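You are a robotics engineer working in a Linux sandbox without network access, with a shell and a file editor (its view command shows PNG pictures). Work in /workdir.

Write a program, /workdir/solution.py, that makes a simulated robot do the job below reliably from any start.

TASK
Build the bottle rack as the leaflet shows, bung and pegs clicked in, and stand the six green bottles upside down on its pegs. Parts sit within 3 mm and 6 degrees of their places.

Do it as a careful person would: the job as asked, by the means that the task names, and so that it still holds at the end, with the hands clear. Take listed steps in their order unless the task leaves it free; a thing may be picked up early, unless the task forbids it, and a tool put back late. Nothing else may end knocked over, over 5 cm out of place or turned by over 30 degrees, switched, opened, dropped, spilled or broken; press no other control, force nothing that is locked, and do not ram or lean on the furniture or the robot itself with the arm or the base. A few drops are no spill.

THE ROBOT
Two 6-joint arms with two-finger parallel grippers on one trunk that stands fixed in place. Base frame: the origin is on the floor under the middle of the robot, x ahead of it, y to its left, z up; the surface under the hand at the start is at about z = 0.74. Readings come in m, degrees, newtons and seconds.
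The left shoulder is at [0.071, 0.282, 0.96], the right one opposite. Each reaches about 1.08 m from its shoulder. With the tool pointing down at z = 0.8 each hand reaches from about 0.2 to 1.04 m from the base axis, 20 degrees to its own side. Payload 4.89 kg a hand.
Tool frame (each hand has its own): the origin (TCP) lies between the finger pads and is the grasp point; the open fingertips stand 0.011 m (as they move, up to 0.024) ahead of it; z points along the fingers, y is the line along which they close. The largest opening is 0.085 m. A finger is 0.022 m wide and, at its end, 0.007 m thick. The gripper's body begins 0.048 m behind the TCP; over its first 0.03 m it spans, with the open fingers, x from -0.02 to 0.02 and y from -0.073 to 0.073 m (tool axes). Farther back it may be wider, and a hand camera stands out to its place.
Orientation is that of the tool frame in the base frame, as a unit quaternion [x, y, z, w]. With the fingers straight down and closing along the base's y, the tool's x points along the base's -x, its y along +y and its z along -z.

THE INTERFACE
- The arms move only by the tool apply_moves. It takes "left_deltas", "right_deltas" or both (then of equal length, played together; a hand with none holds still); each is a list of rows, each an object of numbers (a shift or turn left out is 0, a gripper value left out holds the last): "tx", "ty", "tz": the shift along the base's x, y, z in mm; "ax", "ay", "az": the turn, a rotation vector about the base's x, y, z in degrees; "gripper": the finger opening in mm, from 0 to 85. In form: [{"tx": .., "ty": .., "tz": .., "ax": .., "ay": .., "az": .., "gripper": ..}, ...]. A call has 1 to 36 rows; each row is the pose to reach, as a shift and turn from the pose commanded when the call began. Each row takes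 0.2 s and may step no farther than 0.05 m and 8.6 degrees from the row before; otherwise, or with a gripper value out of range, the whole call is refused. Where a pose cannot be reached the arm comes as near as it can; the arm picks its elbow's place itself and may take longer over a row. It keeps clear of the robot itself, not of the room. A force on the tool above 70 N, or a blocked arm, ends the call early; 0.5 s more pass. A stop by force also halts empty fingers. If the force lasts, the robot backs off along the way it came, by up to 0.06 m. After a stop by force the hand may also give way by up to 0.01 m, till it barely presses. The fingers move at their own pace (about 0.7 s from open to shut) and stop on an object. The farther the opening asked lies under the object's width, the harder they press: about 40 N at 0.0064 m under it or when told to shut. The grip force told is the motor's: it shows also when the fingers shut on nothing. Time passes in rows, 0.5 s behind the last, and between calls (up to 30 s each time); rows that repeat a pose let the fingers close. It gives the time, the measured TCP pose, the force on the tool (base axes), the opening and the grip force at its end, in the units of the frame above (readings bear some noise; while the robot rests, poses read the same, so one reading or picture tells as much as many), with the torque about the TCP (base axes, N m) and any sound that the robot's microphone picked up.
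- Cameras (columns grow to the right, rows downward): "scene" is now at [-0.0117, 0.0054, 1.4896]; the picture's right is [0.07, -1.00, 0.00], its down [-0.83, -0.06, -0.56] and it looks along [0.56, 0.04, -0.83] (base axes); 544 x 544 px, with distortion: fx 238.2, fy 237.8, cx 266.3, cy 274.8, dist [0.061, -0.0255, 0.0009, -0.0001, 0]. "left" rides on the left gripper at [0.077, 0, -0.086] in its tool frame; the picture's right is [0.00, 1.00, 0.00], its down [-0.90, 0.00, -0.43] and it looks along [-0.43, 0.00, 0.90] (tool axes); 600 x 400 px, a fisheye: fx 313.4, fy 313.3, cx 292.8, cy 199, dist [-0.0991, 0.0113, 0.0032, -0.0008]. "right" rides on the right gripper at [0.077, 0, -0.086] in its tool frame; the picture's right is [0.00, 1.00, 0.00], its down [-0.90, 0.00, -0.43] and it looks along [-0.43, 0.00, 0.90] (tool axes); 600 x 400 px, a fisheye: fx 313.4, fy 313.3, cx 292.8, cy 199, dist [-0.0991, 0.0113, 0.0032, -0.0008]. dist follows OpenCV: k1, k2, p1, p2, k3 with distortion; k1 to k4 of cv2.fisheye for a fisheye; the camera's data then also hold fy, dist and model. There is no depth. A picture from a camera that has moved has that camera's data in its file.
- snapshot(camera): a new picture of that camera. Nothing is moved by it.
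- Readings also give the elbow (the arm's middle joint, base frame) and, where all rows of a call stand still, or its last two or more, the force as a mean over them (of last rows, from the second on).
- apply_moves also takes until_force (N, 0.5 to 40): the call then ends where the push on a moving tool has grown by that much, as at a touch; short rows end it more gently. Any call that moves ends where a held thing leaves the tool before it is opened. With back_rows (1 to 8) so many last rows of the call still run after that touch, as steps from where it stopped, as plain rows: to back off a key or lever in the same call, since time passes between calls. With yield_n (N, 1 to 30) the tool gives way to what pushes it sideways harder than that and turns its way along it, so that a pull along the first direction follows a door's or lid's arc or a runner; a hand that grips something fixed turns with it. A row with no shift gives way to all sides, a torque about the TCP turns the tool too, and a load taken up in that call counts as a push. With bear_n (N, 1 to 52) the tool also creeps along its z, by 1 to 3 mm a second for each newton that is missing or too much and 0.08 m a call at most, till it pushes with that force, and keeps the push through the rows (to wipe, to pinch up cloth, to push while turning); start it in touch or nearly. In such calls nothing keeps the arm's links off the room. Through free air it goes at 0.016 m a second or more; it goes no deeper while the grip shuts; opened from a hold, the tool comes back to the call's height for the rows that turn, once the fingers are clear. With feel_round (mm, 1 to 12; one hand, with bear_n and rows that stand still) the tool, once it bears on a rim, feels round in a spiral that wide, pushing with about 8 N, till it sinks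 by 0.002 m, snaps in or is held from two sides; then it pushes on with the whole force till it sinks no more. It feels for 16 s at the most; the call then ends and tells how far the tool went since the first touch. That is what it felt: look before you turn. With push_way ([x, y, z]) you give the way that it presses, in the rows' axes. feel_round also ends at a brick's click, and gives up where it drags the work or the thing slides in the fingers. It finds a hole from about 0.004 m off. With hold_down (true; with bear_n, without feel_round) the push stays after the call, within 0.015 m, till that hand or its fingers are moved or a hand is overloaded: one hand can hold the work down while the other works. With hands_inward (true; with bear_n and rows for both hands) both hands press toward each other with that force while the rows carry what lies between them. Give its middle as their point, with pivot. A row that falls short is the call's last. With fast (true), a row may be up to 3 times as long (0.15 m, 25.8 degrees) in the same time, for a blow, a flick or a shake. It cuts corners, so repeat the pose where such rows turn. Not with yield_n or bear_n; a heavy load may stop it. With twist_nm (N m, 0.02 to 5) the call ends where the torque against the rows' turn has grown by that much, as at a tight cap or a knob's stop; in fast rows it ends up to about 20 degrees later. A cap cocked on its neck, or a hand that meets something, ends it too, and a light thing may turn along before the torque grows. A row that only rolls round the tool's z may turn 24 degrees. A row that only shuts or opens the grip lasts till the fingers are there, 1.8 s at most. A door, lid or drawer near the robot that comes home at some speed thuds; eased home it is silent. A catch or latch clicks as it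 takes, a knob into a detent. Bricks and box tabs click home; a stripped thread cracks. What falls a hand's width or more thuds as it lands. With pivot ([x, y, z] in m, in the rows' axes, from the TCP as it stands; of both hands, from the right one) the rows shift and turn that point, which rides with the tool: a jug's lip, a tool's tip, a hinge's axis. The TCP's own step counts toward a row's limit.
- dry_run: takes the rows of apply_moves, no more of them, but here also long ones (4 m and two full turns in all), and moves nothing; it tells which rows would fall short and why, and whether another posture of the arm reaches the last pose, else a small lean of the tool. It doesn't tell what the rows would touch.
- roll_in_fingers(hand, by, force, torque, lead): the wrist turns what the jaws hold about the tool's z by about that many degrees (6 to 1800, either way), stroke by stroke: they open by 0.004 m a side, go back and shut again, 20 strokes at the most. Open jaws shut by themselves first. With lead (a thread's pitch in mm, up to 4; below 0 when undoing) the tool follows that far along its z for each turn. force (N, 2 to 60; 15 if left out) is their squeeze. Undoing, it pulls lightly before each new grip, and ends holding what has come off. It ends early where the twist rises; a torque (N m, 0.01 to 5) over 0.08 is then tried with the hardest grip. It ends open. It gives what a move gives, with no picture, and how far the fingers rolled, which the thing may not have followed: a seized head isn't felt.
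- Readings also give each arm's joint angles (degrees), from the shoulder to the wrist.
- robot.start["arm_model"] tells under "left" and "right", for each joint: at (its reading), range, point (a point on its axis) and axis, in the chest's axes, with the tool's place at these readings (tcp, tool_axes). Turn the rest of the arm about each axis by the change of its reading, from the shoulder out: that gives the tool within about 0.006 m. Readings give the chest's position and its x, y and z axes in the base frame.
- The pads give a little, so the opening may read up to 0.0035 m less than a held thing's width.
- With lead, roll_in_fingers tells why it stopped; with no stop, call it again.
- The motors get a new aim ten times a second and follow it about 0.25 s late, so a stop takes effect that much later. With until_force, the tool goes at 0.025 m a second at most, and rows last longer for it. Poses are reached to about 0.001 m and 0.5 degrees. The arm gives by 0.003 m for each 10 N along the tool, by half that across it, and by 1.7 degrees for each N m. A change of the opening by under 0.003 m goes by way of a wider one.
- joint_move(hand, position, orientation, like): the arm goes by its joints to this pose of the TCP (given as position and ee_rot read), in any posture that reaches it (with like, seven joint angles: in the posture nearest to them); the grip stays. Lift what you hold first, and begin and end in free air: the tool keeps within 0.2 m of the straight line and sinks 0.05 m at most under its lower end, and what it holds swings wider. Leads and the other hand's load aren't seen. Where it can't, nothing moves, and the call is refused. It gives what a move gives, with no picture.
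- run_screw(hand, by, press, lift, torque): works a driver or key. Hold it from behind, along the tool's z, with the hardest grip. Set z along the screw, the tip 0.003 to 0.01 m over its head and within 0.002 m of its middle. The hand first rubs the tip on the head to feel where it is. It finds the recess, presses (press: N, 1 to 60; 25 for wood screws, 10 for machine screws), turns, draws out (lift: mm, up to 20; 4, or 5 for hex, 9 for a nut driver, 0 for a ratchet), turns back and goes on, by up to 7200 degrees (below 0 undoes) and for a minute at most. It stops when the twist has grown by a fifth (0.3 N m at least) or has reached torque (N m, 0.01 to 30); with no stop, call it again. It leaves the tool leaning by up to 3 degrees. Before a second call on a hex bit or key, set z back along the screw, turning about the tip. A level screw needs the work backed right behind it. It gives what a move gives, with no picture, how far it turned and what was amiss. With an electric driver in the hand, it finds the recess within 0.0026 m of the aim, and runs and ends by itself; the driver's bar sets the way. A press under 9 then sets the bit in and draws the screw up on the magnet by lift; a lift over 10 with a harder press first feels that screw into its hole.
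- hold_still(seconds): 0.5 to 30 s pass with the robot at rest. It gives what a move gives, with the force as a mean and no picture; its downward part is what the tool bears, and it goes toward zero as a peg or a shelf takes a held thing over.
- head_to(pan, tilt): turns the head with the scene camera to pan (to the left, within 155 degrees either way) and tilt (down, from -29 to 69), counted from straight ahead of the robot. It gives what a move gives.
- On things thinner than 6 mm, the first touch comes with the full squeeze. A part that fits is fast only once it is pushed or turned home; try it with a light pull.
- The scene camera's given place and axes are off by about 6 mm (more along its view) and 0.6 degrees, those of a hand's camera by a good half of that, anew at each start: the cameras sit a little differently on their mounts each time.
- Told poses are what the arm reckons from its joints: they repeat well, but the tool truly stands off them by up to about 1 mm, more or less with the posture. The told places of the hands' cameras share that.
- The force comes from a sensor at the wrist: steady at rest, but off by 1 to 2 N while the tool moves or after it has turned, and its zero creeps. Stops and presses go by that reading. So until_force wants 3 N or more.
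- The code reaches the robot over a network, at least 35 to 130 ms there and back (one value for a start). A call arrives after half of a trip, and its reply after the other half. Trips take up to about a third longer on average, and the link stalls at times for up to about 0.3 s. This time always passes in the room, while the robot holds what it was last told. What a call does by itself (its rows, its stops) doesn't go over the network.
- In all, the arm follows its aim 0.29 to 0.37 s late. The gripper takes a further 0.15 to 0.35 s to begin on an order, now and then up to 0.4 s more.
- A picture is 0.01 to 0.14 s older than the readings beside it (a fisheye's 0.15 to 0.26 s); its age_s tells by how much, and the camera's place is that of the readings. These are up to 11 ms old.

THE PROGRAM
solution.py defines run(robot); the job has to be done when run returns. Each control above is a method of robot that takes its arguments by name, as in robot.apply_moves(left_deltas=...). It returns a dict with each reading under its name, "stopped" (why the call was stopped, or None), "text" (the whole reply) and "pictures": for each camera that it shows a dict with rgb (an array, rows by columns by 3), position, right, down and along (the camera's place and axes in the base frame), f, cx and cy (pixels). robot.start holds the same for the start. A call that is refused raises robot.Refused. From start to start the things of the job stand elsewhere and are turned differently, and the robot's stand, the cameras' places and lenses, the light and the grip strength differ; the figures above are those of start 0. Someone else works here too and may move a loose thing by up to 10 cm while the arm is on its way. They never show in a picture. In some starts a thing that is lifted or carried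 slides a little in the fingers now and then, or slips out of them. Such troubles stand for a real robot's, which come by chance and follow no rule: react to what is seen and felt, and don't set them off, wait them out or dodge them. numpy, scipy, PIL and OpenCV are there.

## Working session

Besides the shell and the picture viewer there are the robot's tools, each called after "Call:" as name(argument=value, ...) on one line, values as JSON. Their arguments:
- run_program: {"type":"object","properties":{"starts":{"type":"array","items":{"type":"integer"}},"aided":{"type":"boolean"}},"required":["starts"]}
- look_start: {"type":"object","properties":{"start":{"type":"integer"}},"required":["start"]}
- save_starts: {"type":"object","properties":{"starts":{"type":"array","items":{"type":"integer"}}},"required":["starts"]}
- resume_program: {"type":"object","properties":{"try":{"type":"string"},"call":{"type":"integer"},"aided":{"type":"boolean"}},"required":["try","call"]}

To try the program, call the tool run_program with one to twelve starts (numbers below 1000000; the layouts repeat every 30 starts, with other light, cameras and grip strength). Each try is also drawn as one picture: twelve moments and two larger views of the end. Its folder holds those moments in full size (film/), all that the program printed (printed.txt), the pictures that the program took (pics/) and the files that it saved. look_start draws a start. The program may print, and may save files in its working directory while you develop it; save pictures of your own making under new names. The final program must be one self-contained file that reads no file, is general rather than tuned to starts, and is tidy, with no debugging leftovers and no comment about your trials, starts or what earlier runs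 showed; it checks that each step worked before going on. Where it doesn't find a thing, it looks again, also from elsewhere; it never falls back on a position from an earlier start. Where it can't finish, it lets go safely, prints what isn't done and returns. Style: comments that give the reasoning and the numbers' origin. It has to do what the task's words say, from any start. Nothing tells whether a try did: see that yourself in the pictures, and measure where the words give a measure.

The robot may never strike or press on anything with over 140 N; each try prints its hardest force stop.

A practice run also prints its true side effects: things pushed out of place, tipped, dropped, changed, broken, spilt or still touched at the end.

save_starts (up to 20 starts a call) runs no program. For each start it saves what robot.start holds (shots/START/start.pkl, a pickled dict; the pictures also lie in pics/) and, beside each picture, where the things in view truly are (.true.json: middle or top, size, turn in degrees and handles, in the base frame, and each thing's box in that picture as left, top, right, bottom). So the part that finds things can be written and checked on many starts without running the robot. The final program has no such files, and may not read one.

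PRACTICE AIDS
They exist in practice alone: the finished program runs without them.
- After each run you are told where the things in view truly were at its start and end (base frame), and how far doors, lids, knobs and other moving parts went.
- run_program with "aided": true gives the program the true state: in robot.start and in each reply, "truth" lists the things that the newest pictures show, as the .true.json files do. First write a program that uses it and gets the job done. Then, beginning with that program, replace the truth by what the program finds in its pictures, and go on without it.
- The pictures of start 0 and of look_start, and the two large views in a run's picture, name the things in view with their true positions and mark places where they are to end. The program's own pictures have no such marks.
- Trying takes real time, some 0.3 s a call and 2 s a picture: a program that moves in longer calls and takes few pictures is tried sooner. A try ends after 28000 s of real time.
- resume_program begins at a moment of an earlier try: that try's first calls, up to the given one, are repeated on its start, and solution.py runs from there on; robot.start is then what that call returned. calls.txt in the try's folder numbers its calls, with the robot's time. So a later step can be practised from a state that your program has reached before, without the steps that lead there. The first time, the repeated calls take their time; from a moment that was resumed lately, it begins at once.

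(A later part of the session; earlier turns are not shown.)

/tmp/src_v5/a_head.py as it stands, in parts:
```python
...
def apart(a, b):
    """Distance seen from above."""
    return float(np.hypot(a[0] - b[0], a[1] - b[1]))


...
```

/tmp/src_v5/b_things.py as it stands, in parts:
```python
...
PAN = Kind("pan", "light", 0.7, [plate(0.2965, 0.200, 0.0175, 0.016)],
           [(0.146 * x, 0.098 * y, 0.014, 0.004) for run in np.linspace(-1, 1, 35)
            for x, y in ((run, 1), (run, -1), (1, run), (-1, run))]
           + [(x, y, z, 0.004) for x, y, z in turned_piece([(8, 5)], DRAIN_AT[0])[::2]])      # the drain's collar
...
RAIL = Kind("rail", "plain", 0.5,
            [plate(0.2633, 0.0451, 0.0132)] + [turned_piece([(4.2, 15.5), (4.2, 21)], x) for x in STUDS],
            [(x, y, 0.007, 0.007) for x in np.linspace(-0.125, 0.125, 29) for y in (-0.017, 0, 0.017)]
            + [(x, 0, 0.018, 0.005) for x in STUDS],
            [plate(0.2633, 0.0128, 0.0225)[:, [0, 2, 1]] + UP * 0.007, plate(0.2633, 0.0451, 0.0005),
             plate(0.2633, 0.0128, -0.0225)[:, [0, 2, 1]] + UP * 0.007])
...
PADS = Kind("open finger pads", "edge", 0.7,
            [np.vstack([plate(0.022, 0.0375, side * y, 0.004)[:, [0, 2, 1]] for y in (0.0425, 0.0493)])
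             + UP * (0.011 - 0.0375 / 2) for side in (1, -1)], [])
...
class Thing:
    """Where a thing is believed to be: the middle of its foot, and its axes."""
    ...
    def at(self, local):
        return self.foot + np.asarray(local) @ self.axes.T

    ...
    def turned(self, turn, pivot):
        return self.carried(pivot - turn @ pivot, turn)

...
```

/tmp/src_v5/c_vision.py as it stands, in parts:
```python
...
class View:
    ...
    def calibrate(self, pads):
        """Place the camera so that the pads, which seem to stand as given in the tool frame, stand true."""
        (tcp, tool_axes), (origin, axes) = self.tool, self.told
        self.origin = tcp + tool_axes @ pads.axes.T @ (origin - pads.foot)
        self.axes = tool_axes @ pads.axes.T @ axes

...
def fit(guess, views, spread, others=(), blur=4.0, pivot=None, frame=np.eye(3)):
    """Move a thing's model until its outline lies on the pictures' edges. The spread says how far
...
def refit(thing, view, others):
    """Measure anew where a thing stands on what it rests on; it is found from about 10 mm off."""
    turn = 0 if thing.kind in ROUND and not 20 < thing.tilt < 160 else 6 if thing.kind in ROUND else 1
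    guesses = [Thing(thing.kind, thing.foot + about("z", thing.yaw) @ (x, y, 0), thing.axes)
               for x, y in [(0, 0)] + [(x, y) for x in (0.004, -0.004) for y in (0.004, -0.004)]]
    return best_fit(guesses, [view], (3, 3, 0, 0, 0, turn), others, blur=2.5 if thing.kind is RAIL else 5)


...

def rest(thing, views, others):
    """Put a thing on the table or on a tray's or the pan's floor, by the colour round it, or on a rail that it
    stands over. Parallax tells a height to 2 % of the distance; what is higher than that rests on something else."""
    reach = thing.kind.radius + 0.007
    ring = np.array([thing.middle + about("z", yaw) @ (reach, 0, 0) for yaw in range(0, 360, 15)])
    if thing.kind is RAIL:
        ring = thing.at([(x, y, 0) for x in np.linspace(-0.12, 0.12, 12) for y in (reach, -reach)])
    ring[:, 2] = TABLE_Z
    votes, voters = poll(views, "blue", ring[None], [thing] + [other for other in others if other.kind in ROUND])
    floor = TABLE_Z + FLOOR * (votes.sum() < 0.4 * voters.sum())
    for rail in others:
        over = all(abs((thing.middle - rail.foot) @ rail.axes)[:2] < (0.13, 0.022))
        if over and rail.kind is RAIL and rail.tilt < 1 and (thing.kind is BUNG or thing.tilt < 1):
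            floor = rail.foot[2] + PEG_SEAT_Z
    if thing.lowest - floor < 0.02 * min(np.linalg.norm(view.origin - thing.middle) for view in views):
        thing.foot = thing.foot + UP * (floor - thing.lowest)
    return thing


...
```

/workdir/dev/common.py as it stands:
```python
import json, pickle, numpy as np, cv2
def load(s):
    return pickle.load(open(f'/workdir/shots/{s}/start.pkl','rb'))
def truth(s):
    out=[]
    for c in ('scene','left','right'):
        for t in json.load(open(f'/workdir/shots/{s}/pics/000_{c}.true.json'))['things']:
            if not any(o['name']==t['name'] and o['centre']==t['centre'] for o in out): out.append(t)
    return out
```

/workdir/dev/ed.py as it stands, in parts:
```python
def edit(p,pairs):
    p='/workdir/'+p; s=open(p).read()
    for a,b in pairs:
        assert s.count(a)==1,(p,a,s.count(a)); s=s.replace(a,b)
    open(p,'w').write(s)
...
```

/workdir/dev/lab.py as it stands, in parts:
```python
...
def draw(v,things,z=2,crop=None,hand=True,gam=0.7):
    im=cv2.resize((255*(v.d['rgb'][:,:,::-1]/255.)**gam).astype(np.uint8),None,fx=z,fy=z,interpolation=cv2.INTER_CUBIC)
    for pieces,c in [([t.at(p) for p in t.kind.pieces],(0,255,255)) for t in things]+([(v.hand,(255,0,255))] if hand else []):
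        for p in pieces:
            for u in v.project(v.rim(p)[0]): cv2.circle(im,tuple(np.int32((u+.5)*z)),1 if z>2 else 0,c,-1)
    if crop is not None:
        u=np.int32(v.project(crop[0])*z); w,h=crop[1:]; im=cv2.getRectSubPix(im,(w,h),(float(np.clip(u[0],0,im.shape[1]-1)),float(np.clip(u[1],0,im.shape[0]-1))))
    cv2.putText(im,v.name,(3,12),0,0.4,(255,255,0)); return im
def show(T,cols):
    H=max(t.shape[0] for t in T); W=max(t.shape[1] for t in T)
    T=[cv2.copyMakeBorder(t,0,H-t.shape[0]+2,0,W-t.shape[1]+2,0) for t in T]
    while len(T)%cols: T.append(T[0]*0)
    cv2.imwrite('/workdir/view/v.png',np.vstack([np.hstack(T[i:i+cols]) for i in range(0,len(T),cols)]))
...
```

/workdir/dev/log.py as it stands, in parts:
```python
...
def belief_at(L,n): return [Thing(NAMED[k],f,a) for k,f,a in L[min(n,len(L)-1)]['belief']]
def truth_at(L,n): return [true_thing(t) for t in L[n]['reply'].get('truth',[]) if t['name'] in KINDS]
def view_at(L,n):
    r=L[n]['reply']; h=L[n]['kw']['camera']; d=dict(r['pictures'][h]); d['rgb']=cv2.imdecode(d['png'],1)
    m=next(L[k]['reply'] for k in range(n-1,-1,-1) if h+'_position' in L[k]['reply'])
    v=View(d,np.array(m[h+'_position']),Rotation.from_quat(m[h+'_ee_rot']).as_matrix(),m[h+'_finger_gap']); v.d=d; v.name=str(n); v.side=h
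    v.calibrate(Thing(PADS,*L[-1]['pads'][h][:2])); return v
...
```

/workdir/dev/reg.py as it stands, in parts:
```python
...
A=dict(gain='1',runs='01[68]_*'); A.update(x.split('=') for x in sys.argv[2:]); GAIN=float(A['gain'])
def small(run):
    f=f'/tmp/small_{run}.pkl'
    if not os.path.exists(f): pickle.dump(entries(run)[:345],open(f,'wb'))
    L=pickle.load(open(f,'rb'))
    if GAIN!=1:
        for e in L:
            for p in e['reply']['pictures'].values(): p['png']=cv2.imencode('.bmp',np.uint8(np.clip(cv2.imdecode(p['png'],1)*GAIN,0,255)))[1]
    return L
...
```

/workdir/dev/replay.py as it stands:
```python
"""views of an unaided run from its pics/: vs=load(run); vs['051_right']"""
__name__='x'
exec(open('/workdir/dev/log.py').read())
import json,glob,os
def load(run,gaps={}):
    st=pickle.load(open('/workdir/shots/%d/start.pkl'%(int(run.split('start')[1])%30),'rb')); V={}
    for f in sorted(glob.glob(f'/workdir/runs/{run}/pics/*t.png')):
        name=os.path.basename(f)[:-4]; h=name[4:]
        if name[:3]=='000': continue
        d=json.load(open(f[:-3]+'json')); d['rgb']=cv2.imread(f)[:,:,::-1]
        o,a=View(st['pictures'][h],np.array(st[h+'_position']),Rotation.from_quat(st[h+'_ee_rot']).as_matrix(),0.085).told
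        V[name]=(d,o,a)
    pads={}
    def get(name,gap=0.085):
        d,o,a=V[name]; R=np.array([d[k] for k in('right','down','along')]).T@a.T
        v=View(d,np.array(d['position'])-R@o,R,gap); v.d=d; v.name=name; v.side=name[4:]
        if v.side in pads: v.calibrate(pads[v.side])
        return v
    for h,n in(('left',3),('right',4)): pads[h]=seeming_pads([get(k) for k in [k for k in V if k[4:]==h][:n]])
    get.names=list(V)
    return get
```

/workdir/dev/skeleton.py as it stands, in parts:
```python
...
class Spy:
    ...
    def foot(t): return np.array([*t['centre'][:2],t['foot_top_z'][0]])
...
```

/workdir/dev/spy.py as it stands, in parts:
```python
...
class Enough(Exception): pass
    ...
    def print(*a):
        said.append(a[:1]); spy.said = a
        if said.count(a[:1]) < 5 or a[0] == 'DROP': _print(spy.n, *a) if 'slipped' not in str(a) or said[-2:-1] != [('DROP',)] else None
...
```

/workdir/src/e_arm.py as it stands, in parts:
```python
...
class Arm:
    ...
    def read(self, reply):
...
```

View /workdir/view/v.png

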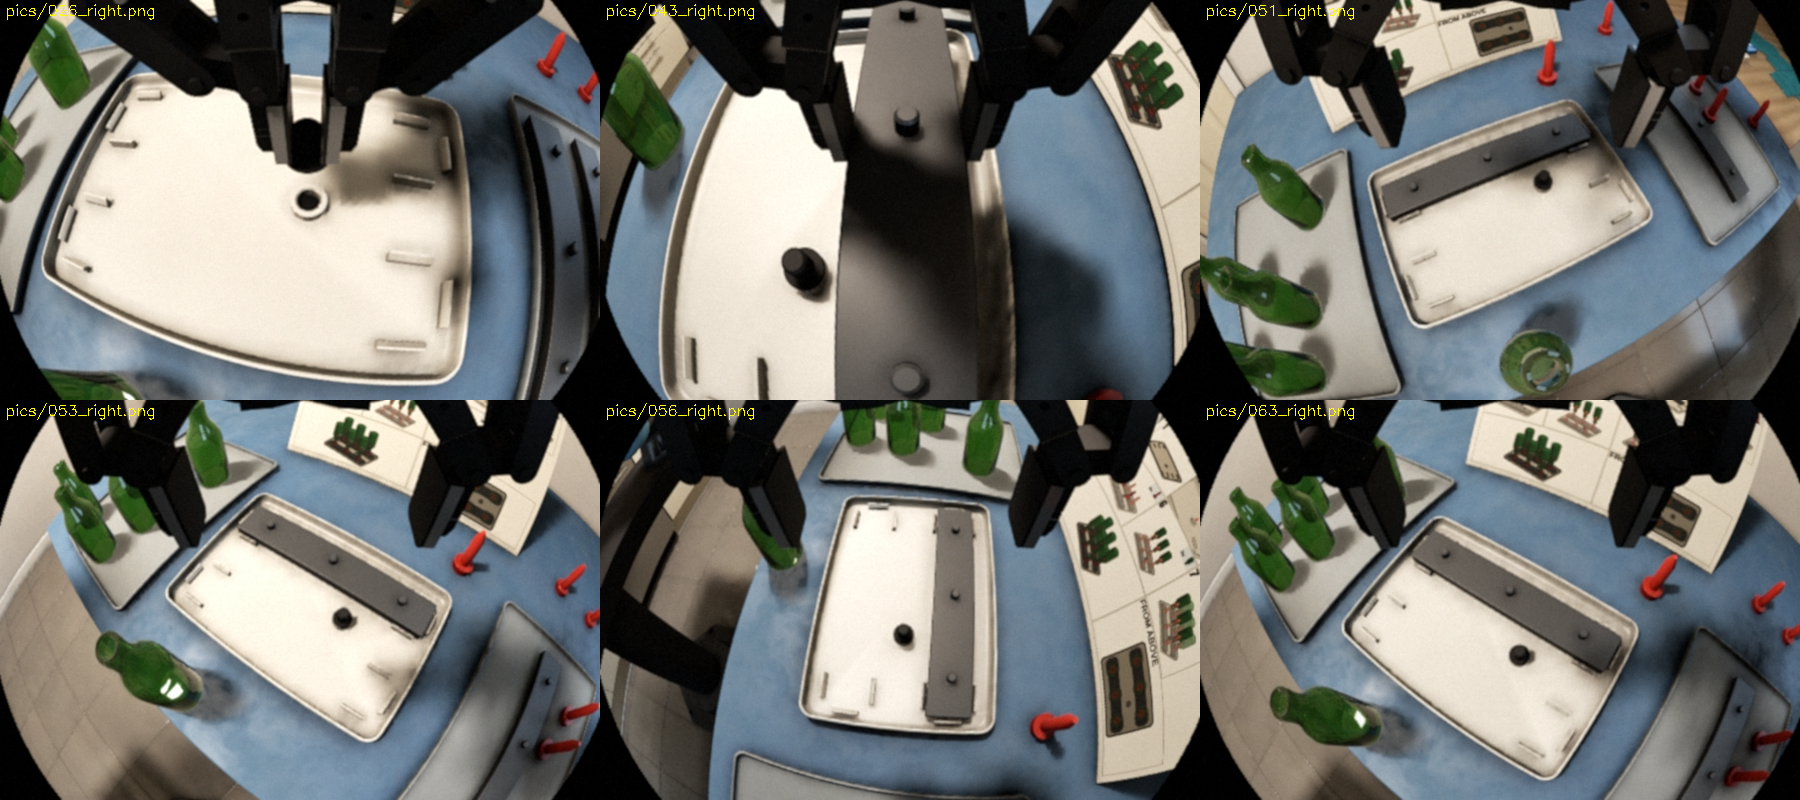

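```bash
cd /workdir && cat dev/reg.py; cat dev/lab.py | head -60; cat > /tmp/c.py <<'E'
exec(open('/workdir/dev/replay.py').read())
np.set_printoptions(precision=2)
def turn_of(views,pan,others):
    fits=[fit(pan,[v],(5,5,0,0,0,1),others) for v in views]
    S=[]
    for v in views:
        (tcp,axes),ray=v.tool,pan.foot-v.origin
        moves=np.cross(axes.T,pan.foot-tcp)
        S.append((moves-np.outer(moves[:,2]/ray[2],ray)).T)
    S=np.vstack(S-np.mean(S,0)); P=np.array([f.foot for f in fits]); M=(P-P.mean(0)).ravel()
    t=np.linalg.solve(S.T@S+0.05**2*np.eye(3),S.T@M)
    return t,np.abs(M).max()*1e3,np.abs(M-S@t).max()*1e3,[round(f.match,2) for f in fits],[round(f.seen,2) for f in fits]
def job(f):
    run=f.split('/')[-2]; L=[]; fh=open(f,'rb'); out=[]
    try:
        for _ in range(130): L.append(pickle.load(fh))
    except EOFError: pass
    ns=[e['n'] for e in L if e['call']=='snapshot' and 'lay_rail' in e['stack'] and 'inspect' in e['stack'] and 'survey' not in e['stack']]
    for k in range(0,min(len(ns)-2,6),3):
        B=belief_at(L,ns[k]); V=[view_at(L,n) for n in ns[k:k+3]]; pan=[b for b in B if b.kind is PAN][0]; O=[b for b in B if b is not pan]
        rail=min((b for b in B if b.kind is RAIL),key=lambda b:apart(b.foot,pan.foot)); tp=[t for t in truth_at(L,ns[k]) if t.kind is PAN][0]
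        def q(): 
            p=fit(pan,V,(3,3,0,0,0,1),O); return 'pan %.2f %s rail %.2f'%(p.match,((p.foot-tp.foot)[:2]*1e3).round(1),fit(rail,V,(3,3,0,0,0,1),[b for b in B if b is not rail],2.5).match)
        a=q(); t,m,r,ma,se=turn_of(V,pan,O)
        pads=Thing(PADS,*L[-1]['pads']['right'][:2]); pads=pads.turned(Rotation.from_rotvec(t).as_matrix(),pads.foot)
        for v in V: v.calibrate(pads)
        out.append('%s %s miss %.1f res %.1f %s %s | %s -> %s'%(run,np.degrees(t).round(2),m,r,min(ma),min(se),a,q()))
    return out
from multiprocessing import Pool
if sys.argv[1:]:
  for f in sorted(glob.glob('/workdir/runs/02[345]*/log.pkl')+glob.glob('/workdir/runs/016*/log.pkl')): 
    for l in job(f): print(l,flush=True)
E
python /tmp/c.py 1
```

```text
"""vision regression on logged runs: reg.py survey|hover [gain=1] [runs=pattern]"""
exec(open('/workdir/dev/log.py').read().split("if __name__")[0])
import common,os
A=dict(gain='1',runs='01[68]_*'); A.update(x.split('=') for x in sys.argv[2:]); GAIN=float(A['gain'])
def small(run):
    f=f'/tmp/small_{run}.pkl'
    if not os.path.exists(f): pickle.dump(entries(run)[:345],open(f,'wb'))
    L=pickle.load(open(f,'rb'))
    if GAIN!=1:
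        for e in L:
            for p in e['reply']['pictures'].values(): p['png']=cv2.imencode('.bmp',np.uint8(np.clip(cv2.imdecode(p['png'],1)*GAIN,0,255)))[1]
    return L
runs=[r.split('/')[-1] for r in sorted(glob.glob('/workdir/runs/'+A['runs']))]; rng=np.random.default_rng(0); S={}
def note(k,run,n,e): S.setdefault(k,[]).append((run[4:],n,e))
for run in runs:
    if GAIN>1 and run.endswith('t12'): continue
    L=small(run)
    if sys.argv[1]=='survey':
        V=[view_at(L,n) for n in range(15) if L[n]['call']=='snapshot']; T=[true_thing(t) for t in common.truth(int(run.split('start')[1])%30)]
        for h in('left','right'):
            p=seeming_pads([v for v in V if v.side==h]); note('pads',run,h,np.r_[(p.foot-L[-1]['pads'][h][0])*1000,0,p.match*100,p.seen])
            for v in V:
                if v.side==h: v.calibrate(p)
        b=Bench([]); b.review(V,REACH)
        if b.missing(): print(run,'missing',[k.name for k in b.missing()])
        if b.pan.thing and abs(wrap(b.pan.thing.yaw-T[0].yaw))>5: print(run,'PAN YAW')
        for t in b.things:
            if t.kind is not LEAFLET: note(t.kind.name,run,0,err(t,T))
    else:
        for e in L[:-1]:
            n=e['n']; st=e['stack']
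            if e['call']!='snapshot' or 'approach' not in st or 'set_down' in st: continue
            v=view_at(L,n); T=truth_at(L,n); B=belief_at(L,n+1); held=B[e['loads'][v.side]] if v.side in e['loads'] else None
            if held:
                h=min((t for t in T if t.kind is held.kind),key=lambda t:np.linalg.norm(t.middle-held.middle)); T.remove(h)
                kinds=[{BUNG:PAN,RAIL:PAN,PEG:RAIL,BOTTLE:PEG}[held.kind]]
            else: kinds=[BUNG,PEG,RAIL,BOTTLE]
            t=min((t for t in T if t.kind in kinds),key=lambda t:min(apart(t.at((x,0,0)),v.tool[0]) for x in(STUDS if t.kind is RAIL and held else [0])),default=None)
            if t is None or t.t['tilt']>0 or t.kind is BUNG and t.foot[2]>.745: continue
            g=Thing(t.kind,t.foot+np.r_[rng.normal(0,0.002,2),0],t.axes); O=[o for o in T if o is not t]+([held] if held else [])
            f=refit(g,v,O); Y=about('z',pose_of(*v.tool)[3]); loc=(np.r_[v.tool[0][:2],t.foot[2]]-t.foot)@t.axes
            note(t.kind.name+(' under '+held.kind.name if held else ''),run,n,np.r_[Y.T@(f.at(loc)-t.at(loc))*1000,wrap(f.yaw-t.yaw),f.match*100,f.seen])
            for o in T:
                if o.kind in ROUND and o.t['tilt']==0 and o.foot[2]<0.75 and apart(o.foot,v.tool[0])<.3 and o is not t and v.lacks(o,[x for x in O+[t] if x is not o]): print('   lacks',run,n,o.kind.name)
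for k,R in S.items():
    E=np.array([r[2] for r in R]); o=np.argsort(E[:,4])[:3]; w=np.argsort(-np.abs(E[:,:3]).max(1))[:2]
    print(k.ljust(17),len(E),'mean',E.mean(0)[:5].round(1),'sd',E.std(0)[:4].round(1),'| worst',*['%s:%s %s'%(R[i][0][5:],R[i][1],E[i,:4].round(1)) for i in w],'| low',*['%s:%s %d'%(R[i][0][5:],R[i][1],E[i,4]) for i in o])
import sys,glob,pickle,time; sys.path.insert(0,'/workdir/dev')
for _f in sorted(glob.glob('/workdir/src/*.py')): exec(compile(open(_f).read(),_f,'exec'))
np.set_printoptions(precision=2,suppress=True,linewidth=200)
KINDS={'drip pan':PAN,'peg rail':RAIL,'drain bung':BUNG,'bottle peg':PEG,'stubby beer bottle':BOTTLE}
def true_thing(t):
    k=KINDS[t['name']]; A=about('z',t['yaw'])
    if t['tilt']>170: A=A@about('x',180)
    th=Thing(k,np.array(t['centre'])-A[:,2]*t['size'][2]/2,A); th.t=t
    if t['tilt']<3: th.foot[2]=t['foot_top_z'][0]
    return th
def views(run,pat,mounts=None):
    out=[]
    for f in sorted(glob.glob(f'/workdir/runs/{run}/{pat}.pkl')):
        d=pickle.load(open(f,'rb'))
        if d['hand']=='scene': continue
        d['rgb']=cv2.imdecode(d['png'],1); p,A,g=d['arms'][d['hand']]
        v=View(d,p,A,g); v.d=d; v.name=f.split('/')[-1][:-4]; v.side=d['hand']; v.gap=g
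        v.truth=[true_thing(t) for t in d['truth'] if t['name'] in KINDS]
        v.held={h:[x for x in v.truth if x.t is t][0] for h,t in d.get('held',{}).items()}
        if mounts: v.calibrate(mounts[v.side])
        out.append(v)
    return out
def draw(v,things,z=2,crop=None,hand=True,gam=0.7):
    im=cv2.resize((255*(v.d['rgb'][:,:,::-1]/255.)**gam).astype(np.uint8),None,fx=z,fy=z,interpolation=cv2.INTER_CUBIC)
    for pieces,c in [([t.at(p) for p in t.kind.pieces],(0,255,255)) for t in things]+([(v.hand,(255,0,255))] if hand else []):
        for p in pieces:
            for u in v.project(v.rim(p)[0]): cv2.circle(im,tuple(np.int32((u+.5)*z)),1 if z>2 else 0,c,-1)
    if crop is not None:
        u=np.int32(v.project(crop[0])*z); w,h=crop[1:]; im=cv2.getRectSubPix(im,(w,h),(float(np.clip(u[0],0,im.shape[1]-1)),float(np.clip(u[1],0,im.shape[0]-1))))
    cv2.putText(im,v.name,(3,12),0,0.4,(255,255,0)); return im
def show(T,cols):
    H=max(t.shape[0] for t in T); W=max(t.shape[1] for t in T)
    T=[cv2.copyMakeBorder(t,0,H-t.shape[0]+2,0,W-t.shape[1]+2,0) for t in T]
    while len(T)%cols: T.append(T[0]*0)
    cv2.imwrite('/workdir/view/v.png',np.vstack([np.hstack(T[i:i+cols]) for i in range(0,len(T),cols)]))
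RUNS=['014_start0','015_start1','015_start9','015_start14','015_start19']
def start_views(s):
    import common
    st=common.load(s); out=[]
    for h in('left','right'):
        d=st['pictures'][h]; v=View(d,np.array(st[h+'_position']),Rotation.from_quat(st[h+'_ee_rot']).as_matrix(),st[h+'_finger_gap'])
        v.d=d; v.name=f'{s} {h}'; v.side=h; v.truth=[true_thing(t) for t in common.truth(s)]; v.gap=st[h+'_finger_gap']; out.append(v)
    return out
def mounts(run): return {s:Thing(PADS,*p) for s,p in pickle.load(open('/tmp/mounts.pkl','rb'))[run].items()}
def err(f,T):
    t=min((t for t in T if t.kind is f.kind),key=lambda t:apart(t.middle,f.middle))
    return np.r_[(f.middle-t.middle)*1000,wrap(f.yaw-t.yaw,180) if f.kind not in ROUND else f.tilt-t.t['tilt'],f.match*100,f.seen]
AREA=(0.25,-0.72,1.15,0.72)
016_start0 [-0.05  0.59 -0.02] miss 2.2 res 0.3 1.0 0.97 | pan 0.89 [ 0.8 -1.2] rail 0.81 -> pan 1.00 [2.5 0.1] rail 0.93
016_start0 [-0.03  0.58  0.  ] miss 2.1 res 0.5 1.0 0.97 | pan 0.89 [ 0.8 -1. ] rail 0.84 -> pan 1.00 [2.5 0.2] rail 0.93
016_start13 [-0.2   0.34 -0.07] miss 1.7 res 0.2 1.0 0.96 | pan 0.98 [-0.6 -0.8] rail 0.87 -> pan 1.00 [ 0.6 -0.6] rail 0.93
016_start13 [-0.21  0.34 -0.07] miss 1.8 res 0.2 1.0 0.96 | pan 0.97 [-0.6 -0.8] rail 0.93 -> pan 1.00 [ 0.6 -0.7] rail 0.94
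016_start25 [0.44 0.47 0.15] miss 2.8 res 0.2 1.0 0.95 | pan 0.76 [-0.6 -0.3] rail 0.62 -> pan 1.00 [0.7 1.8] rail 0.93
016_start25 [0.44 0.47 0.15] miss 2.8 res 0.1 1.0 0.97 | pan 0.73 [-0.2 -0.6] rail 0.66 -> pan 1.00 [0.8 1.5] rail 0.93
016_start3 [0.21 0.45 0.06] miss 2.0 res 0.4 0.99 0.98 | pan 0.90 [-0.5 -0.1] rail 0.78 -> pan 1.00 [0.6 1.3] rail 0.91
016_start3 [0.31 1.07 0.14] miss 5.1 res 2.5 0.76 0.98 | pan 0.92 [-0.5  0.1] rail 0.91 -> pan 0.76 [2.9 4.1] rail 0.68
016_start7 [-0.    0.15 -0.  ] miss 0.5 res 0.1 1.0 0.97 | pan 1.00 [ 0.2 -1.2] rail 0.94 -> pan 1.00 [ 0.6 -0.9] rail 0.95
016_start7 [-0.07  0.16 -0.02] miss 0.8 res 0.4 1.0 0.97 | pan 1.00 [ 0.1 -1.3] rail 0.94 -> pan 1.00 [ 0.6 -1.2] rail 0.95
024_start16 [0.32 0.57 0.1 ] miss 2.9 res 0.4 1.0 0.92 | pan 0.80 [-1.  -1.8] rail 0.63 -> pan 1.00 [1.1 0.2] rail 0.95
024_start16 [0.32 0.53 0.1 ] miss 2.7 res 0.2 1.0 0.92 | pan 0.80 [-0.8 -1.7] rail 0.68 -> pan 1.00 [1.  0.1] rail 0.96
024_start17 [ 0.45 -0.03  0.14] miss 1.5 res 0.2 1.0 0.98 | pan 0.94 [1.  0.4] rail 0.90 -> pan 1.00 [-0.1  1.4] rail 0.92
024_start17 [ 0.5  -0.01  0.16] miss 1.8 res 0.1 1.0 0.98 | pan 0.91 [1.3 0.4] rail 0.88 -> pan 1.00 [0.  1.7] rail 0.92
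024_start20 [ 0.22 -0.32 -0.12] miss 4.9 res 4.7 0.74 0.98 | pan 0.97 [-1.3 -0.5] rail 0.89 -> pan 0.84 [-2.6  0.9] rail 0.78
024_start20 [-0.11  0.79  0.02] miss 3.4 res 1.8 0.78 0.99 | pan 0.98 [-1.6 -0.2] rail 0.86 -> pan 0.75 [1.1 1.9] rail 0.76
024_start21 [0.04 0.62 0.01] miss 2.2 res 0.1 1.0 0.97 | pan 0.83 [ 0.1 -0.6] rail 0.80 -> pan 1.00 [1.9 1.1] rail 0.95
024_start22 [0.44 0.11 0.14] miss 1.9 res 0.1 1.0 0.96 | pan 0.91 [-0.3  0.8] rail 0.83 -> pan 1.00 [-0.7  2.2] rail 0.92
024_start22 [0.45 0.09 0.15] miss 1.9 res 0.1 1.0 0.96 | pan 0.91 [-0.3  0.7] rail 0.88 -> pan 1.00 [-0.8  2.2] rail 0.92
024_start23 [0.16 0.09 0.05] miss 0.8 res 0.1 1.0 0.93 | pan 1.00 [-0.5  0.8] rail 0.93 -> pan 1.00 [-0.5  1.4] rail 0.95
024_start23 [0.2  0.09 0.07] miss 0.9 res 0.1 1.0 0.95 | pan 1.00 [-0.5  1. ] rail 0.90 -> pan 1.00 [-0.6  1.7] rail 0.95
025_start26 [0.13 0.05 0.05] miss 0.8 res 0.3 1.0 0.99 | pan 1.00 [1.2 0.4] rail 0.91 -> pan 1.00 [1.2 0.9] rail 0.93
025_start26 [0.18 0.1  0.07] miss 1.1 res 0.3 0.99 0.99 | pan 1.00 [1.2 0.5] rail 0.90 -> pan 1.00 [1.1 1.2] rail 0.91
025_start27 [-0.07 -0.29 -0.03] miss 1.2 res 0.2 1.0 0.93 | pan 0.99 [ 0.4 -0.8] rail 0.91 -> pan 1.00 [-0.2 -1.5] rail 0.92
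025_start27 [-0.05 -0.31 -0.03] miss 1.4 res 0.5 1.0 0.92 | pan 1.00 [ 0.5 -0. ] rail 0.94 -> pan 1.00 [-0.3 -0.8] rail 0.94
025_start46 [0.25 0.08 0.08] miss 1.1 res 0.0 1.0 0.87 | pan 1.00 [-1.3  0.6] rail 0.90 -> pan 1.00 [-1.7  1.3] rail 0.94
025_start46 [0.27 0.02 0.09] miss 1.1 res 0.1 1.0 0.86 | pan 1.00 [-1.4  0.7] rail 0.94 -> pan 1.00 [-2.   1.4] rail 0.95
025_start47 [0.42 0.25 0.14] miss 2.1 res 0.2 1.0 0.96 | pan 0.81 [ 0.9 -0.4] rail 0.82 -> pan 1.00 [0.8 1.3] rail 0.94
025_start47 [0.43 0.22 0.14] miss 2.0 res 0.3 1.0 0.96 | pan 0.82 [ 1.  -0.4] rail 0.81 -> pan 1.00 [0.9 1.2] rail 0.94
025_start48 [0.28 0.43 0.08] miss 2.1 res 0.2 0.99 0.94 | pan 0.92 [ 0.8 -0.9] rail 0.88 -> pan 0.77 [ 5.4 -3.1] rail 0.91
025_start48 [0.29 0.45 0.09] miss 2.2 res 0.2 0.99 0.94 | pan 0.91 [ 0.9 -1. ] rail 0.88 -> pan 0.79 [ 5.5 -3.3] rail 0.97
025_start50 [0.41 0.   0.11] miss 1.5 res 0.4 1.0 0.97 | pan 0.99 [-1.4  0.9] rail 0.91 -> pan 1.00 [-2.  2.] rail 0.93
025_start50 [ 0.39 -0.01  0.13] miss 1.4 res 0.2 1.0 0.97 | pan 0.99 [-1.3  1. ] rail 0.90 -> pan 1.00 [-2.   2.1] rail 0.88
025_start51 [-0.41  0.28 -0.14] miss 2.2 res 0.2 1.0 0.97 | pan 0.92 [-2.6 -1.6] rail 0.91 -> pan 1.00 [-1.1 -2.2] rail 0.95
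025_start51 [-0.38  0.32 -0.12] miss 2.1 res 0.2 1.0 0.97 | pan 0.92 [-2.6 -1.7] rail 0.90 -> pan 1.00 [-1.1 -2.1] rail 0.96
025_start52 [0.03 0.81 0.01] miss 3.5 res 1.8 0.8 0.98 | pan 0.99 [-0.1  0.4] rail 0.89 -> pan 0.72 [7.4 1.6] rail 0.78
025_start52 [0.1  0.78 0.01] miss 3.7 res 2.1 0.79 0.98 | pan 0.99 [-0.1  0.2] rail 0.89 -> pan 0.72 [7.3 1.6] rail 0.78
025_start53 [-0.16  0.18 -0.06] miss 1.2 res 0.3 1.0 0.92 | pan 1.00 [0.2 1.1] rail 0.89 -> pan 1.00 [0.9 1.1] rail 0.92
025_start53 [-0.17  0.15 -0.04] miss 1.1 res 0.3 1.0 0.9 | pan 0.99 [0.1 1.1] rail 0.95 -> pan 1.00 [0.8 1. ] rail 0.97
025_start54 [0.47 0.09 0.16] miss 2.1 res 0.1 1.0 0.99 | pan 0.90 [0.7 0.2] rail 0.80 -> pan 1.00 [-0.1  1.8] rail 0.93
025_start54 [0.53 0.09 0.16] miss 2.4 res 0.3 1.0 0.99 | pan 0.87 [1.  0.2] rail 0.88 -> pan 1.00 [-0.1  2. ] rail 0.93
```

```bash
cd /workdir && python - <<'E'
exec(open('dev/ed.py').read())
edit('src/c_vision.py',[('''def rest(thing, views, others):''','''def trued_pads(pads, views, pan, others):
    """Refine that calibration. The pads are too near to tell a turn of the camera from a shift, but half a
    degree of it makes the pan seem to stand 2 mm elsewhere from each side. Solved by least squares."""
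    places, slopes = [refit(pan, view, others).foot for view in views], []
    for view in views:
        (tcp, axes), ray = view.tool, pan.foot - view.origin
        swings = np.cross(axes.T, pan.foot - tcp)
        slopes.append((swings - np.outer(swings[:, 2] / ray[2], ray)).T)
    offsets, slope = np.ravel(places - np.mean(places, 0)), np.vstack(slopes - np.mean(slopes, 0))
    # The damping is a place's error, 0.3 mm, over the likely turn, 0.35 degrees.
    turn = np.linalg.solve(slope.T @ slope + 0.05 ** 2 * np.eye(3), slope.T @ offsets)
    trued = copy.copy(pads)
    if np.abs(offsets - slope @ turn).max() < 0.0008:
        trued.axes = Rotation.from_rotvec(turn).as_matrix() @ pads.axes
    return trued


def rest(thing, views, others):''')])
edit('dev/reg.py',[('''    L=small(run)
''','''    L=small(run)
    if A.get('true'):
        ns=[e['n'] for e in L if e['call']=='snapshot' and 'lay_rail' in e['stack'] and 'inspect' in e['stack']][:3]
        if len(ns)<3: continue
        if A['true']=='1':
            B=belief_at(L,ns[2]+1); pan=[b for b in B if b.kind is PAN][0]; p0=Thing(PADS,*L[-1]['pads']['right'][:2])
            p=trued_pads(p0,[view_at(L,n) for n in ns],pan,[b for b in B if b is not pan]); L[-1]['pads']['right']=(p.foot,p.axes,1)
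            if p.axes is p0.axes: print(run,'not trued')
''')])
E
(python dev/reg.py hover 'runs=0[12][456]_*[0-9][0-9]' true=0 > /tmp/h0.txt 2>&1 &) ; ls -d runs/0[12][456]_*[0-9][0-9] | tr '\n' ' '; nproc
```

```text
runs/015_start14 runs/015_start19 runs/016_start10 runs/016_start13 runs/016_start25 runs/024_start16 runs/024_start17 runs/024_start18 runs/024_start20 runs/024_start21 runs/024_start22 runs/024_start23 runs/024_start24 runs/025_start26 runs/025_start27 runs/025_start46 runs/025_start47 runs/025_start48 runs/025_start50 runs/025_start51 runs/025_start52 runs/025_start53 runs/025_start54 runs/026_start120 runs/026_start121 runs/026_start122 runs/026_start123 runs/026_start124 runs/026_start125 runs/026_start126 runs/026_start127 runs/026_start128 runs/026_start129 2
```

```bash
cd /workdir && export OMP_NUM_THREADS=1 OPENBLAS_NUM_THREADS=1; python dev/reg.py hover 'runs=02[45]_*' true=0 > /tmp/h0.txt 2>&1 & cd /workdir; python dev/reg.py hover 'runs=02[45]_*' true=1 > /tmp/h1.txt 2>&1; wait; cat /tmp/h0.txt; echo; cat /tmp/h1.txt
```

```text
bung              16 mean [-0.3  0.   0.   0.  93.6] sd [0.7 0.5 0.  0. ] | worst 27:16 [-1.7  0.7  0.   0. ] 51:16 [-1.2 -0.3  0.   0. ] | low 20:16 83 46:16 86 16:16 86
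pan under bung    16 mean [  0.    0.1   0.    0.2 100. ] sd [0.7 0.6 0.  0.4] | worst 48:21 [ 0.1 -1.4  0.  -0.2] 51:21 [-1.3  0.5  0.   0.5] | low 16:21 99 22:21 99 20:21 100
rail              43 mean [-0.3 -0.1 -0.  -0.  84.1] sd [0.8 0.7 0.  0.3] | worst 23:73 [-0.6 -2.4  0.   0.1] 52:46 [ 2.   0.3  0.  -0.1] | low 23:73 29 17:87 58 27:72 69
pan under rail    33 mean [-0.1 -0.4  0.   0.  99.7] sd [3.4 1.4 0.  0.4] | worst 47:32 [-16.5  -2.6   0.    0.2] 53:32 [ 3.3 -0.9  0.   0.5] | low 20:62 97 47:32 98 26:32 98
peg               81 mean [ 0.  -0.   0.   0.  95.1] sd [0.7 0.5 0.  0. ] | worst 26:161 [1.8 0.  0.  0. ] 48:172 [-1.5  0.2  0.   0. ] | low 26:185 77 26:104 81 53:75 84
rail under peg    104 mean [ 0.1 -0.4 -0.   0.  78.5] sd [1.  1.  0.  0.4] | worst 47:209 [ 0.2 -6.2  0.   0.4] 47:203 [-0.2 -5.2  0.   0.3] | low 48:119 58 48:90 59 48:96 63
bottle            47 mean [ 0.7 -0.   0.   0.  79. ] sd [0.8 0.4 0.  0. ] | worst 26:273 [2.7 0.2 0.  0. ] 26:340 [ 2.5 -0.2  0.   0. ] | low 53:194 67 26:340 72 53:297 72
peg under bottle  31 mean [-0.2 -0.1  0.   0.  93.9] sd [1.  0.6 0.  0. ] | worst 51:255 [-2.7  0.8  0.   0. ] 51:282 [-2.1  0.1  0.   0. ] | low 53:287 88 52:334 88 53:262 89

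024_start20 not trued
025_start52 not trued
bung              16 mean [-0.2  0.2  0.   0.  93.7] sd [0.8 0.6 0.  0. ] | worst 27:16 [-2.   0.7  0.   0. ] 17:16 [-0.4  1.4  0.   0. ] | low 20:16 83 16:16 85 46:16 86
pan under bung    16 mean [  0.5   0.6   0.    0.3 100. ] sd [0.8 1.  0.  0.3] | worst 50:21 [0.3 2.2 0.  0.6] 54:21 [1.  2.  0.  0.2] | low 48:21 99 22:21 99 20:21 100
rail              43 mean [ 0.1  0.1 -0.   0.  84.1] sd [1.  0.7 0.  0.3] | worst 21:56 [ 2.1 -0.8  0.   0.5] 23:73 [-0.4 -2.1  0.   0.2] | low 23:73 29 17:87 58 27:72 70
pan under rail    33 mean [ 0.5 -0.1  0.   0.1 99.7] sd [3.2 1.1 0.  0.4] | worst 47:32 [-15.6  -1.8   0.    0.4] 22:79 [ 4.1 -0.7  0.   0. ] | low 20:62 97 47:32 98 26:32 98
peg               81 mean [ 0.2  0.1  0.   0.  94.9] sd [0.6 0.6 0.  0. ] | worst 26:161 [1.9 0.2 0.  0. ] 54:160 [ 1.4 -0.2  0.   0. ] | low 26:185 77 26:104 82 53:75 83
rail under peg    104 mean [ 0.4  0.  -0.   0.  78.4] sd [1.  1.2 0.  0.4] | worst 47:209 [ 0.7 -5.5  0.   0.4] 47:203 [ 0.3 -4.6  0.   0.4] | low 48:119 58 46:209 59 54:119 60
bottle            47 mean [ 0.7 -0.   0.   0.  79. ] sd [0.8 0.4 0.  0. ] | worst 26:273 [2.7 0.2 0.  0. ] 26:340 [ 2.5 -0.2  0.   0. ] | low 53:194 67 26:340 72 53:297 72
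peg under bottle  31 mean [ 0.3  0.   0.   0.  93.6] sd [0.8 0.8 0.  0. ] | worst 50:340 [-0.5  1.9  0.   0. ] 50:266 [-0.3  1.8  0.   0. ] | low 52:334 88 53:287 88 26:232 89
```

```bash
cd /workdir && python dev/log.py 025_start47 28 40 | cut -c1-170; python dev/log.py 025_start47 202 214 | cut -c1-170; cat > /tmp/r.py <<'E'
exec(open('/workdir/dev/replay.py').read())
L=pickle.load(open('/tmp/small_025_start47.pkl','rb')); L2=pickle.load(open('/tmp/small_025_start52.pkl','rb'))
ns=[e['n'] for e in L2 if e['call']=='snapshot' and 'lay_rail' in e['stack'] and 'inspect' in e['stack']][:3]
B=belief_at(L2,ns[2]+1); pan=[b for b in B if b.kind is PAN][0]; ims=[]
for n in ns:
    v=view_at(L2,n); f=refit(pan,v,[b for b in B if b is not pan]); print((f.foot-pan.foot)*1e3,f.match); 
    if f.match<.95: ims.append(draw(v,[f],3,hand=False,crop=(pan.foot,900,600)))
show([draw(view_at(L,32),[t for t in truth_at(L,32) if t.kind in(PAN,RAIL)],1.5,hand=False),draw(view_at(L,209),[t for t in truth_at(L,209) if t.kind in(RAIL,)],1.5,hand=False)]+ims,2)
E
python /tmp/r.py
```

```text
28 fetch/take/lower r 634 -149 772 -0 -0 -0 g54 F[-1 -1  0]
29 fetch/take/grip/fingers r 634 -148 772 -0 -0 -0 g46 F[-1  0  0]
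30 fetch/take/lift r 634 -149 821 -0 -0 -0 g46 F[ 0 -1 -2]
31 lay_rail/approach/travel r 700 102 812 97 -0 0 g46 F[ 2  0 -5]
32 lay_rail/approach/look
        rail true [0.635, -0.224, 0.755] yaw 0 tilt 0 | err [-1 -1 -5] dyaw -0.0 tilt 0
33 lay_rail/move_exactly r 701 102 791 97 -0 -0 g46 F[ 2 -2 -6]
34 lay_rail/lower r 701 102 772 97 -0 -0 g46 F[1 1 1]
35 lay_rail/release/fingers r 701 103 771 97 -0 -0 g56 F[1 1 1]
36 lay_rail/lift r 700 102 811 97 -0 -0 g56 F[0 1 1]
37 lay_rail/inspect/look_round/travel r 577 122 980 -19 0 0 g85 F[-3  1  4]
38 lay_rail/inspect/look_round/look (same)
39 lay_rail/inspect/look_round/travel r 593 46 979 41 -0 0 g85 F[-1  1  2]
40 lay_rail/inspect/look_round/look (same)
202 click_in/approach/travel r 609 -1 859 17 24 0 g15 F[ 0  0 -1]
203 click_in/approach/look
        rail true [0.597, 0.09, 0.755] yaw 97 tilt 0 | err [ 1 -5 -1] dyaw 0.3 tilt 0
        peg true [0.585, 0.182, 0.798] yaw -29 tilt 0 | err [ 1 -6  0] dyaw 0.0 tilt 0
204 click_in/move_exactly r 609 -6 832 17 25 0 g15 F[ 1  0 -1]
205 click_in/move_exactly r 609 -6 832 17 25 -0 g15 F[ 1  0 -1]
206 click_in r 610 -6 827 17 25 -0 g15 F[ 0 -2 15]
207 click_in/lift r 610 -6 850 17 24 -0 g15 F[ 0  0 -1]
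208 click_in/approach/travel r 609 -6 861 17 24 -0 g15 F[ 0 -1 -2]
209 click_in/approach/look
        rail true [0.597, 0.091, 0.755] yaw 97 tilt 0 | err [ 1 -6 -1] dyaw 0.4 tilt 0
        peg true [0.585, 0.182, 0.798] yaw -29 tilt 0 | err [ 2 -6  0] dyaw 0.0 tilt 0
210 click_in/move_exactly r 612 -5 831 17 25 -0 g15 F[1 0 0]
211 click_in r 613 -5 827 17 25 -0 g15 F[-1 -1 15]
212 click_in/lift r 612 -5 849 17 24 0 g15 F[ 0 -1 -2]
213 click_in/approach/travel r 609 -7 860 17 24 0 g15 F[ 1 -1 -1]
214 click_in/approach/look
[0.63 1.03 0.  ] 1.0
[-0.8   0.15  0.  ] 1.0
[ 5.22 -4.06  0.  ] 0.7964189081085384
```

View /workdir/view/v.png

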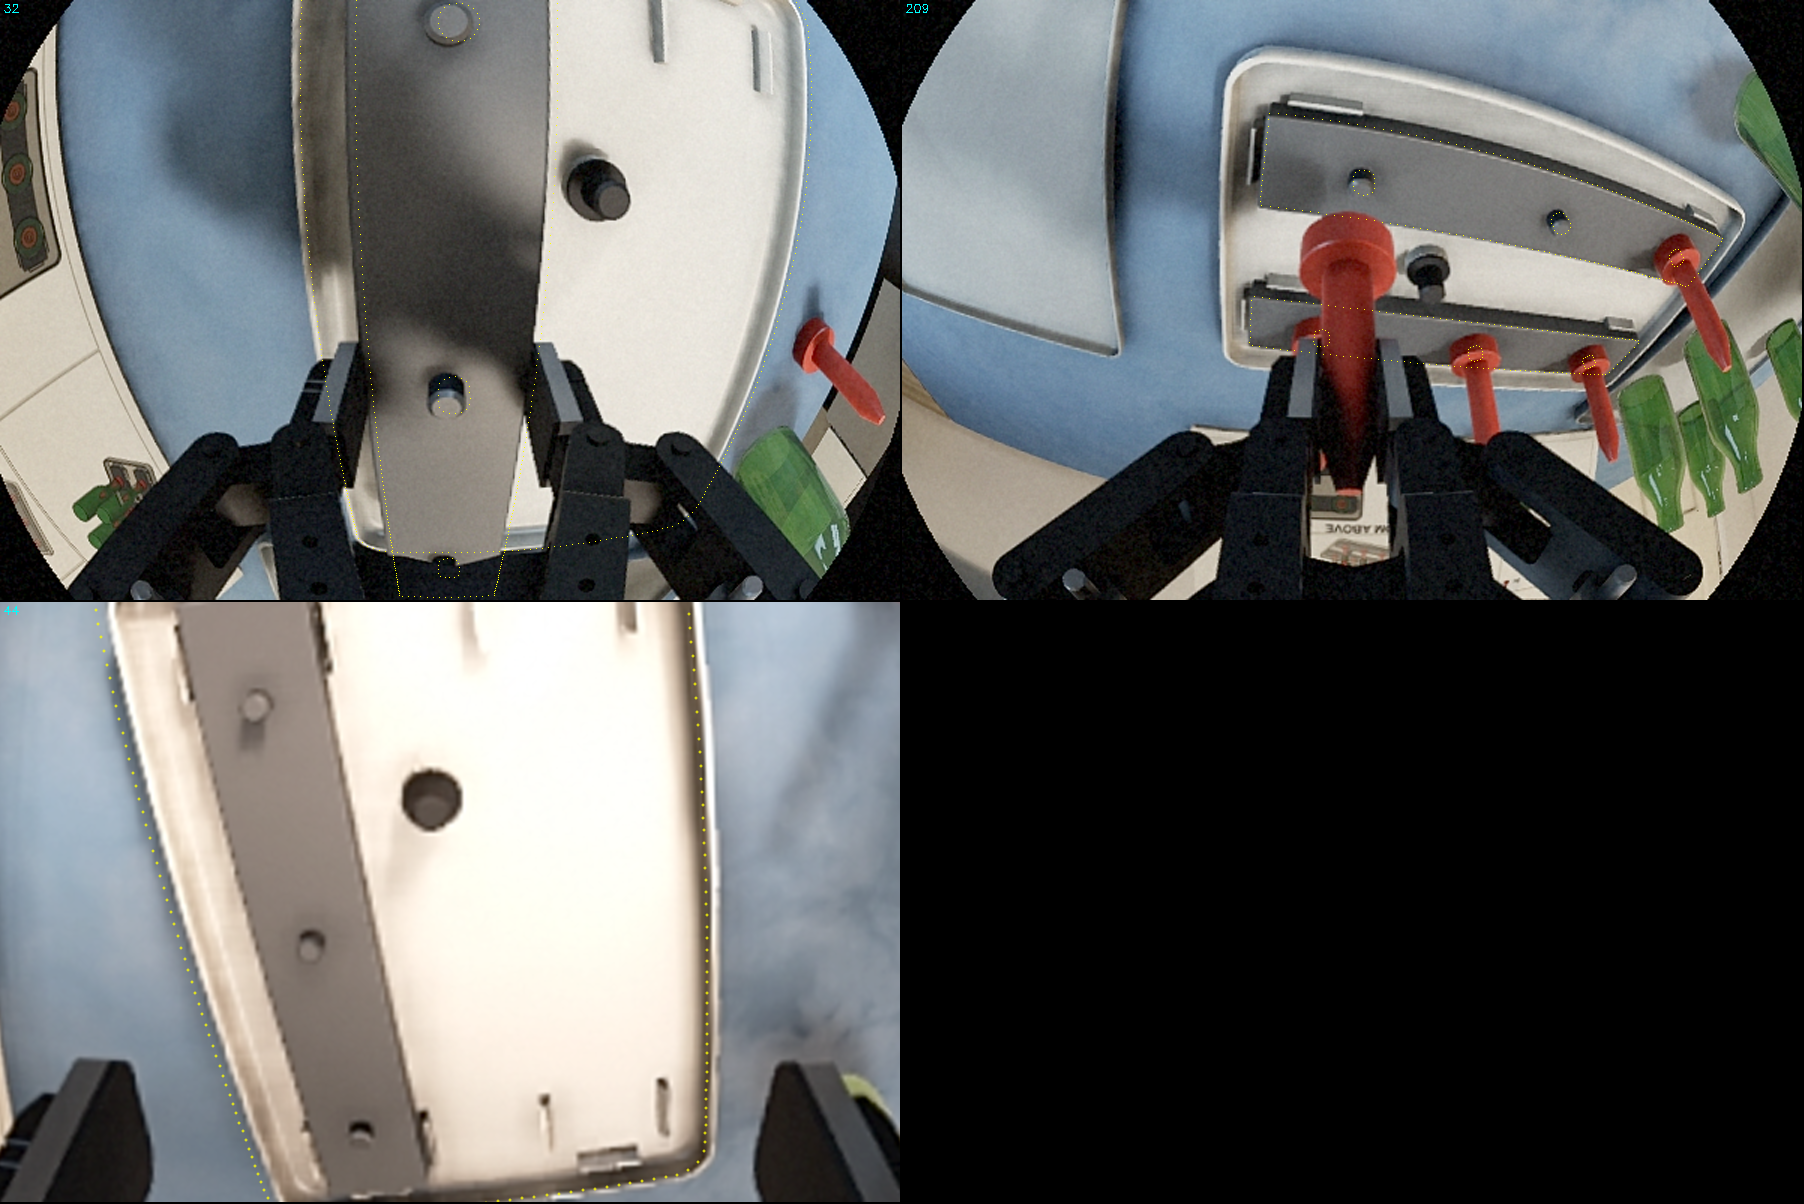

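```bash
cd /workdir && cat > /tmp/r.py <<'E'
exec(open('/workdir/dev/replay.py').read())
L=pickle.load(open('/tmp/small_025_start47.pkl','rb')); ims=[]
for n in (203,209):
    v=view_at(L,n); T=truth_at(L,n); t=min((t for t in T if t.kind is RAIL),key=lambda t:t.foot[0]); O=[o for o in T if o is not t]
    for x in (0,-.002,.002,-.004,.004):
      for blur in (2.5,1.2):
        f=fit(Thing(RAIL,t.at((x,0,0)),t.axes),[v],(3,3,0,0,0,1),O,blur); print(n,x,blur,((f.foot-t.foot)@t.axes*1e3),round(f.match,2))
    f=refit(t,v,O)
    ims+=[draw(v,[t],4,hand=False,crop=(t.at((-.06,0,.01)),1000,500)),draw(v,[f],4,hand=False,crop=(t.at((-.06,0,.01)),1000,500))]
show(ims,2)
E
python /tmp/r.py
```

```text
203 0 2.5 [-0.07 -0.13  0.  ] 0.66
203 0 1.2 [-0.07 -0.13  0.  ] 0.66
203 -0.002 2.5 [-0.1  -0.13  0.  ] 0.66
203 -0.002 1.2 [-0.1  -0.13  0.  ] 0.65
203 0.002 2.5 [-0.05 -0.13  0.  ] 0.66
203 0.002 1.2 [-0.04 -0.12  0.  ] 0.66
203 -0.004 2.5 [-0.13 -0.13  0.  ] 0.65
203 -0.004 1.2 [-5.12 -0.2   0.  ] 0.72
203 0.004 2.5 [-0.02 -0.13  0.  ] 0.66
203 0.004 1.2 [ 4.85 -0.12 -0.  ] 0.44
209 0 2.5 [-1.13 -0.56  0.  ] 0.67
209 0 1.2 [-1.13 -0.56  0.  ] 0.67
209 -0.002 2.5 [-1.16 -0.56  0.  ] 0.68
209 -0.002 1.2 [-1.16 -0.56  0.  ] 0.68
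209 0.002 2.5 [-1.1  -0.56  0.  ] 0.67
209 0.002 1.2 [ 0.35 -0.56  0.  ] 0.66
209 -0.004 2.5 [-1.2  -0.56  0.  ] 0.68
209 -0.004 1.2 [-1.19 -0.56 -0.  ] 0.68
209 0.004 2.5 [-0.91 -0.55  0.  ] 0.71
209 0.004 1.2 [ 4.04 -0.56  0.  ] 0.41
```

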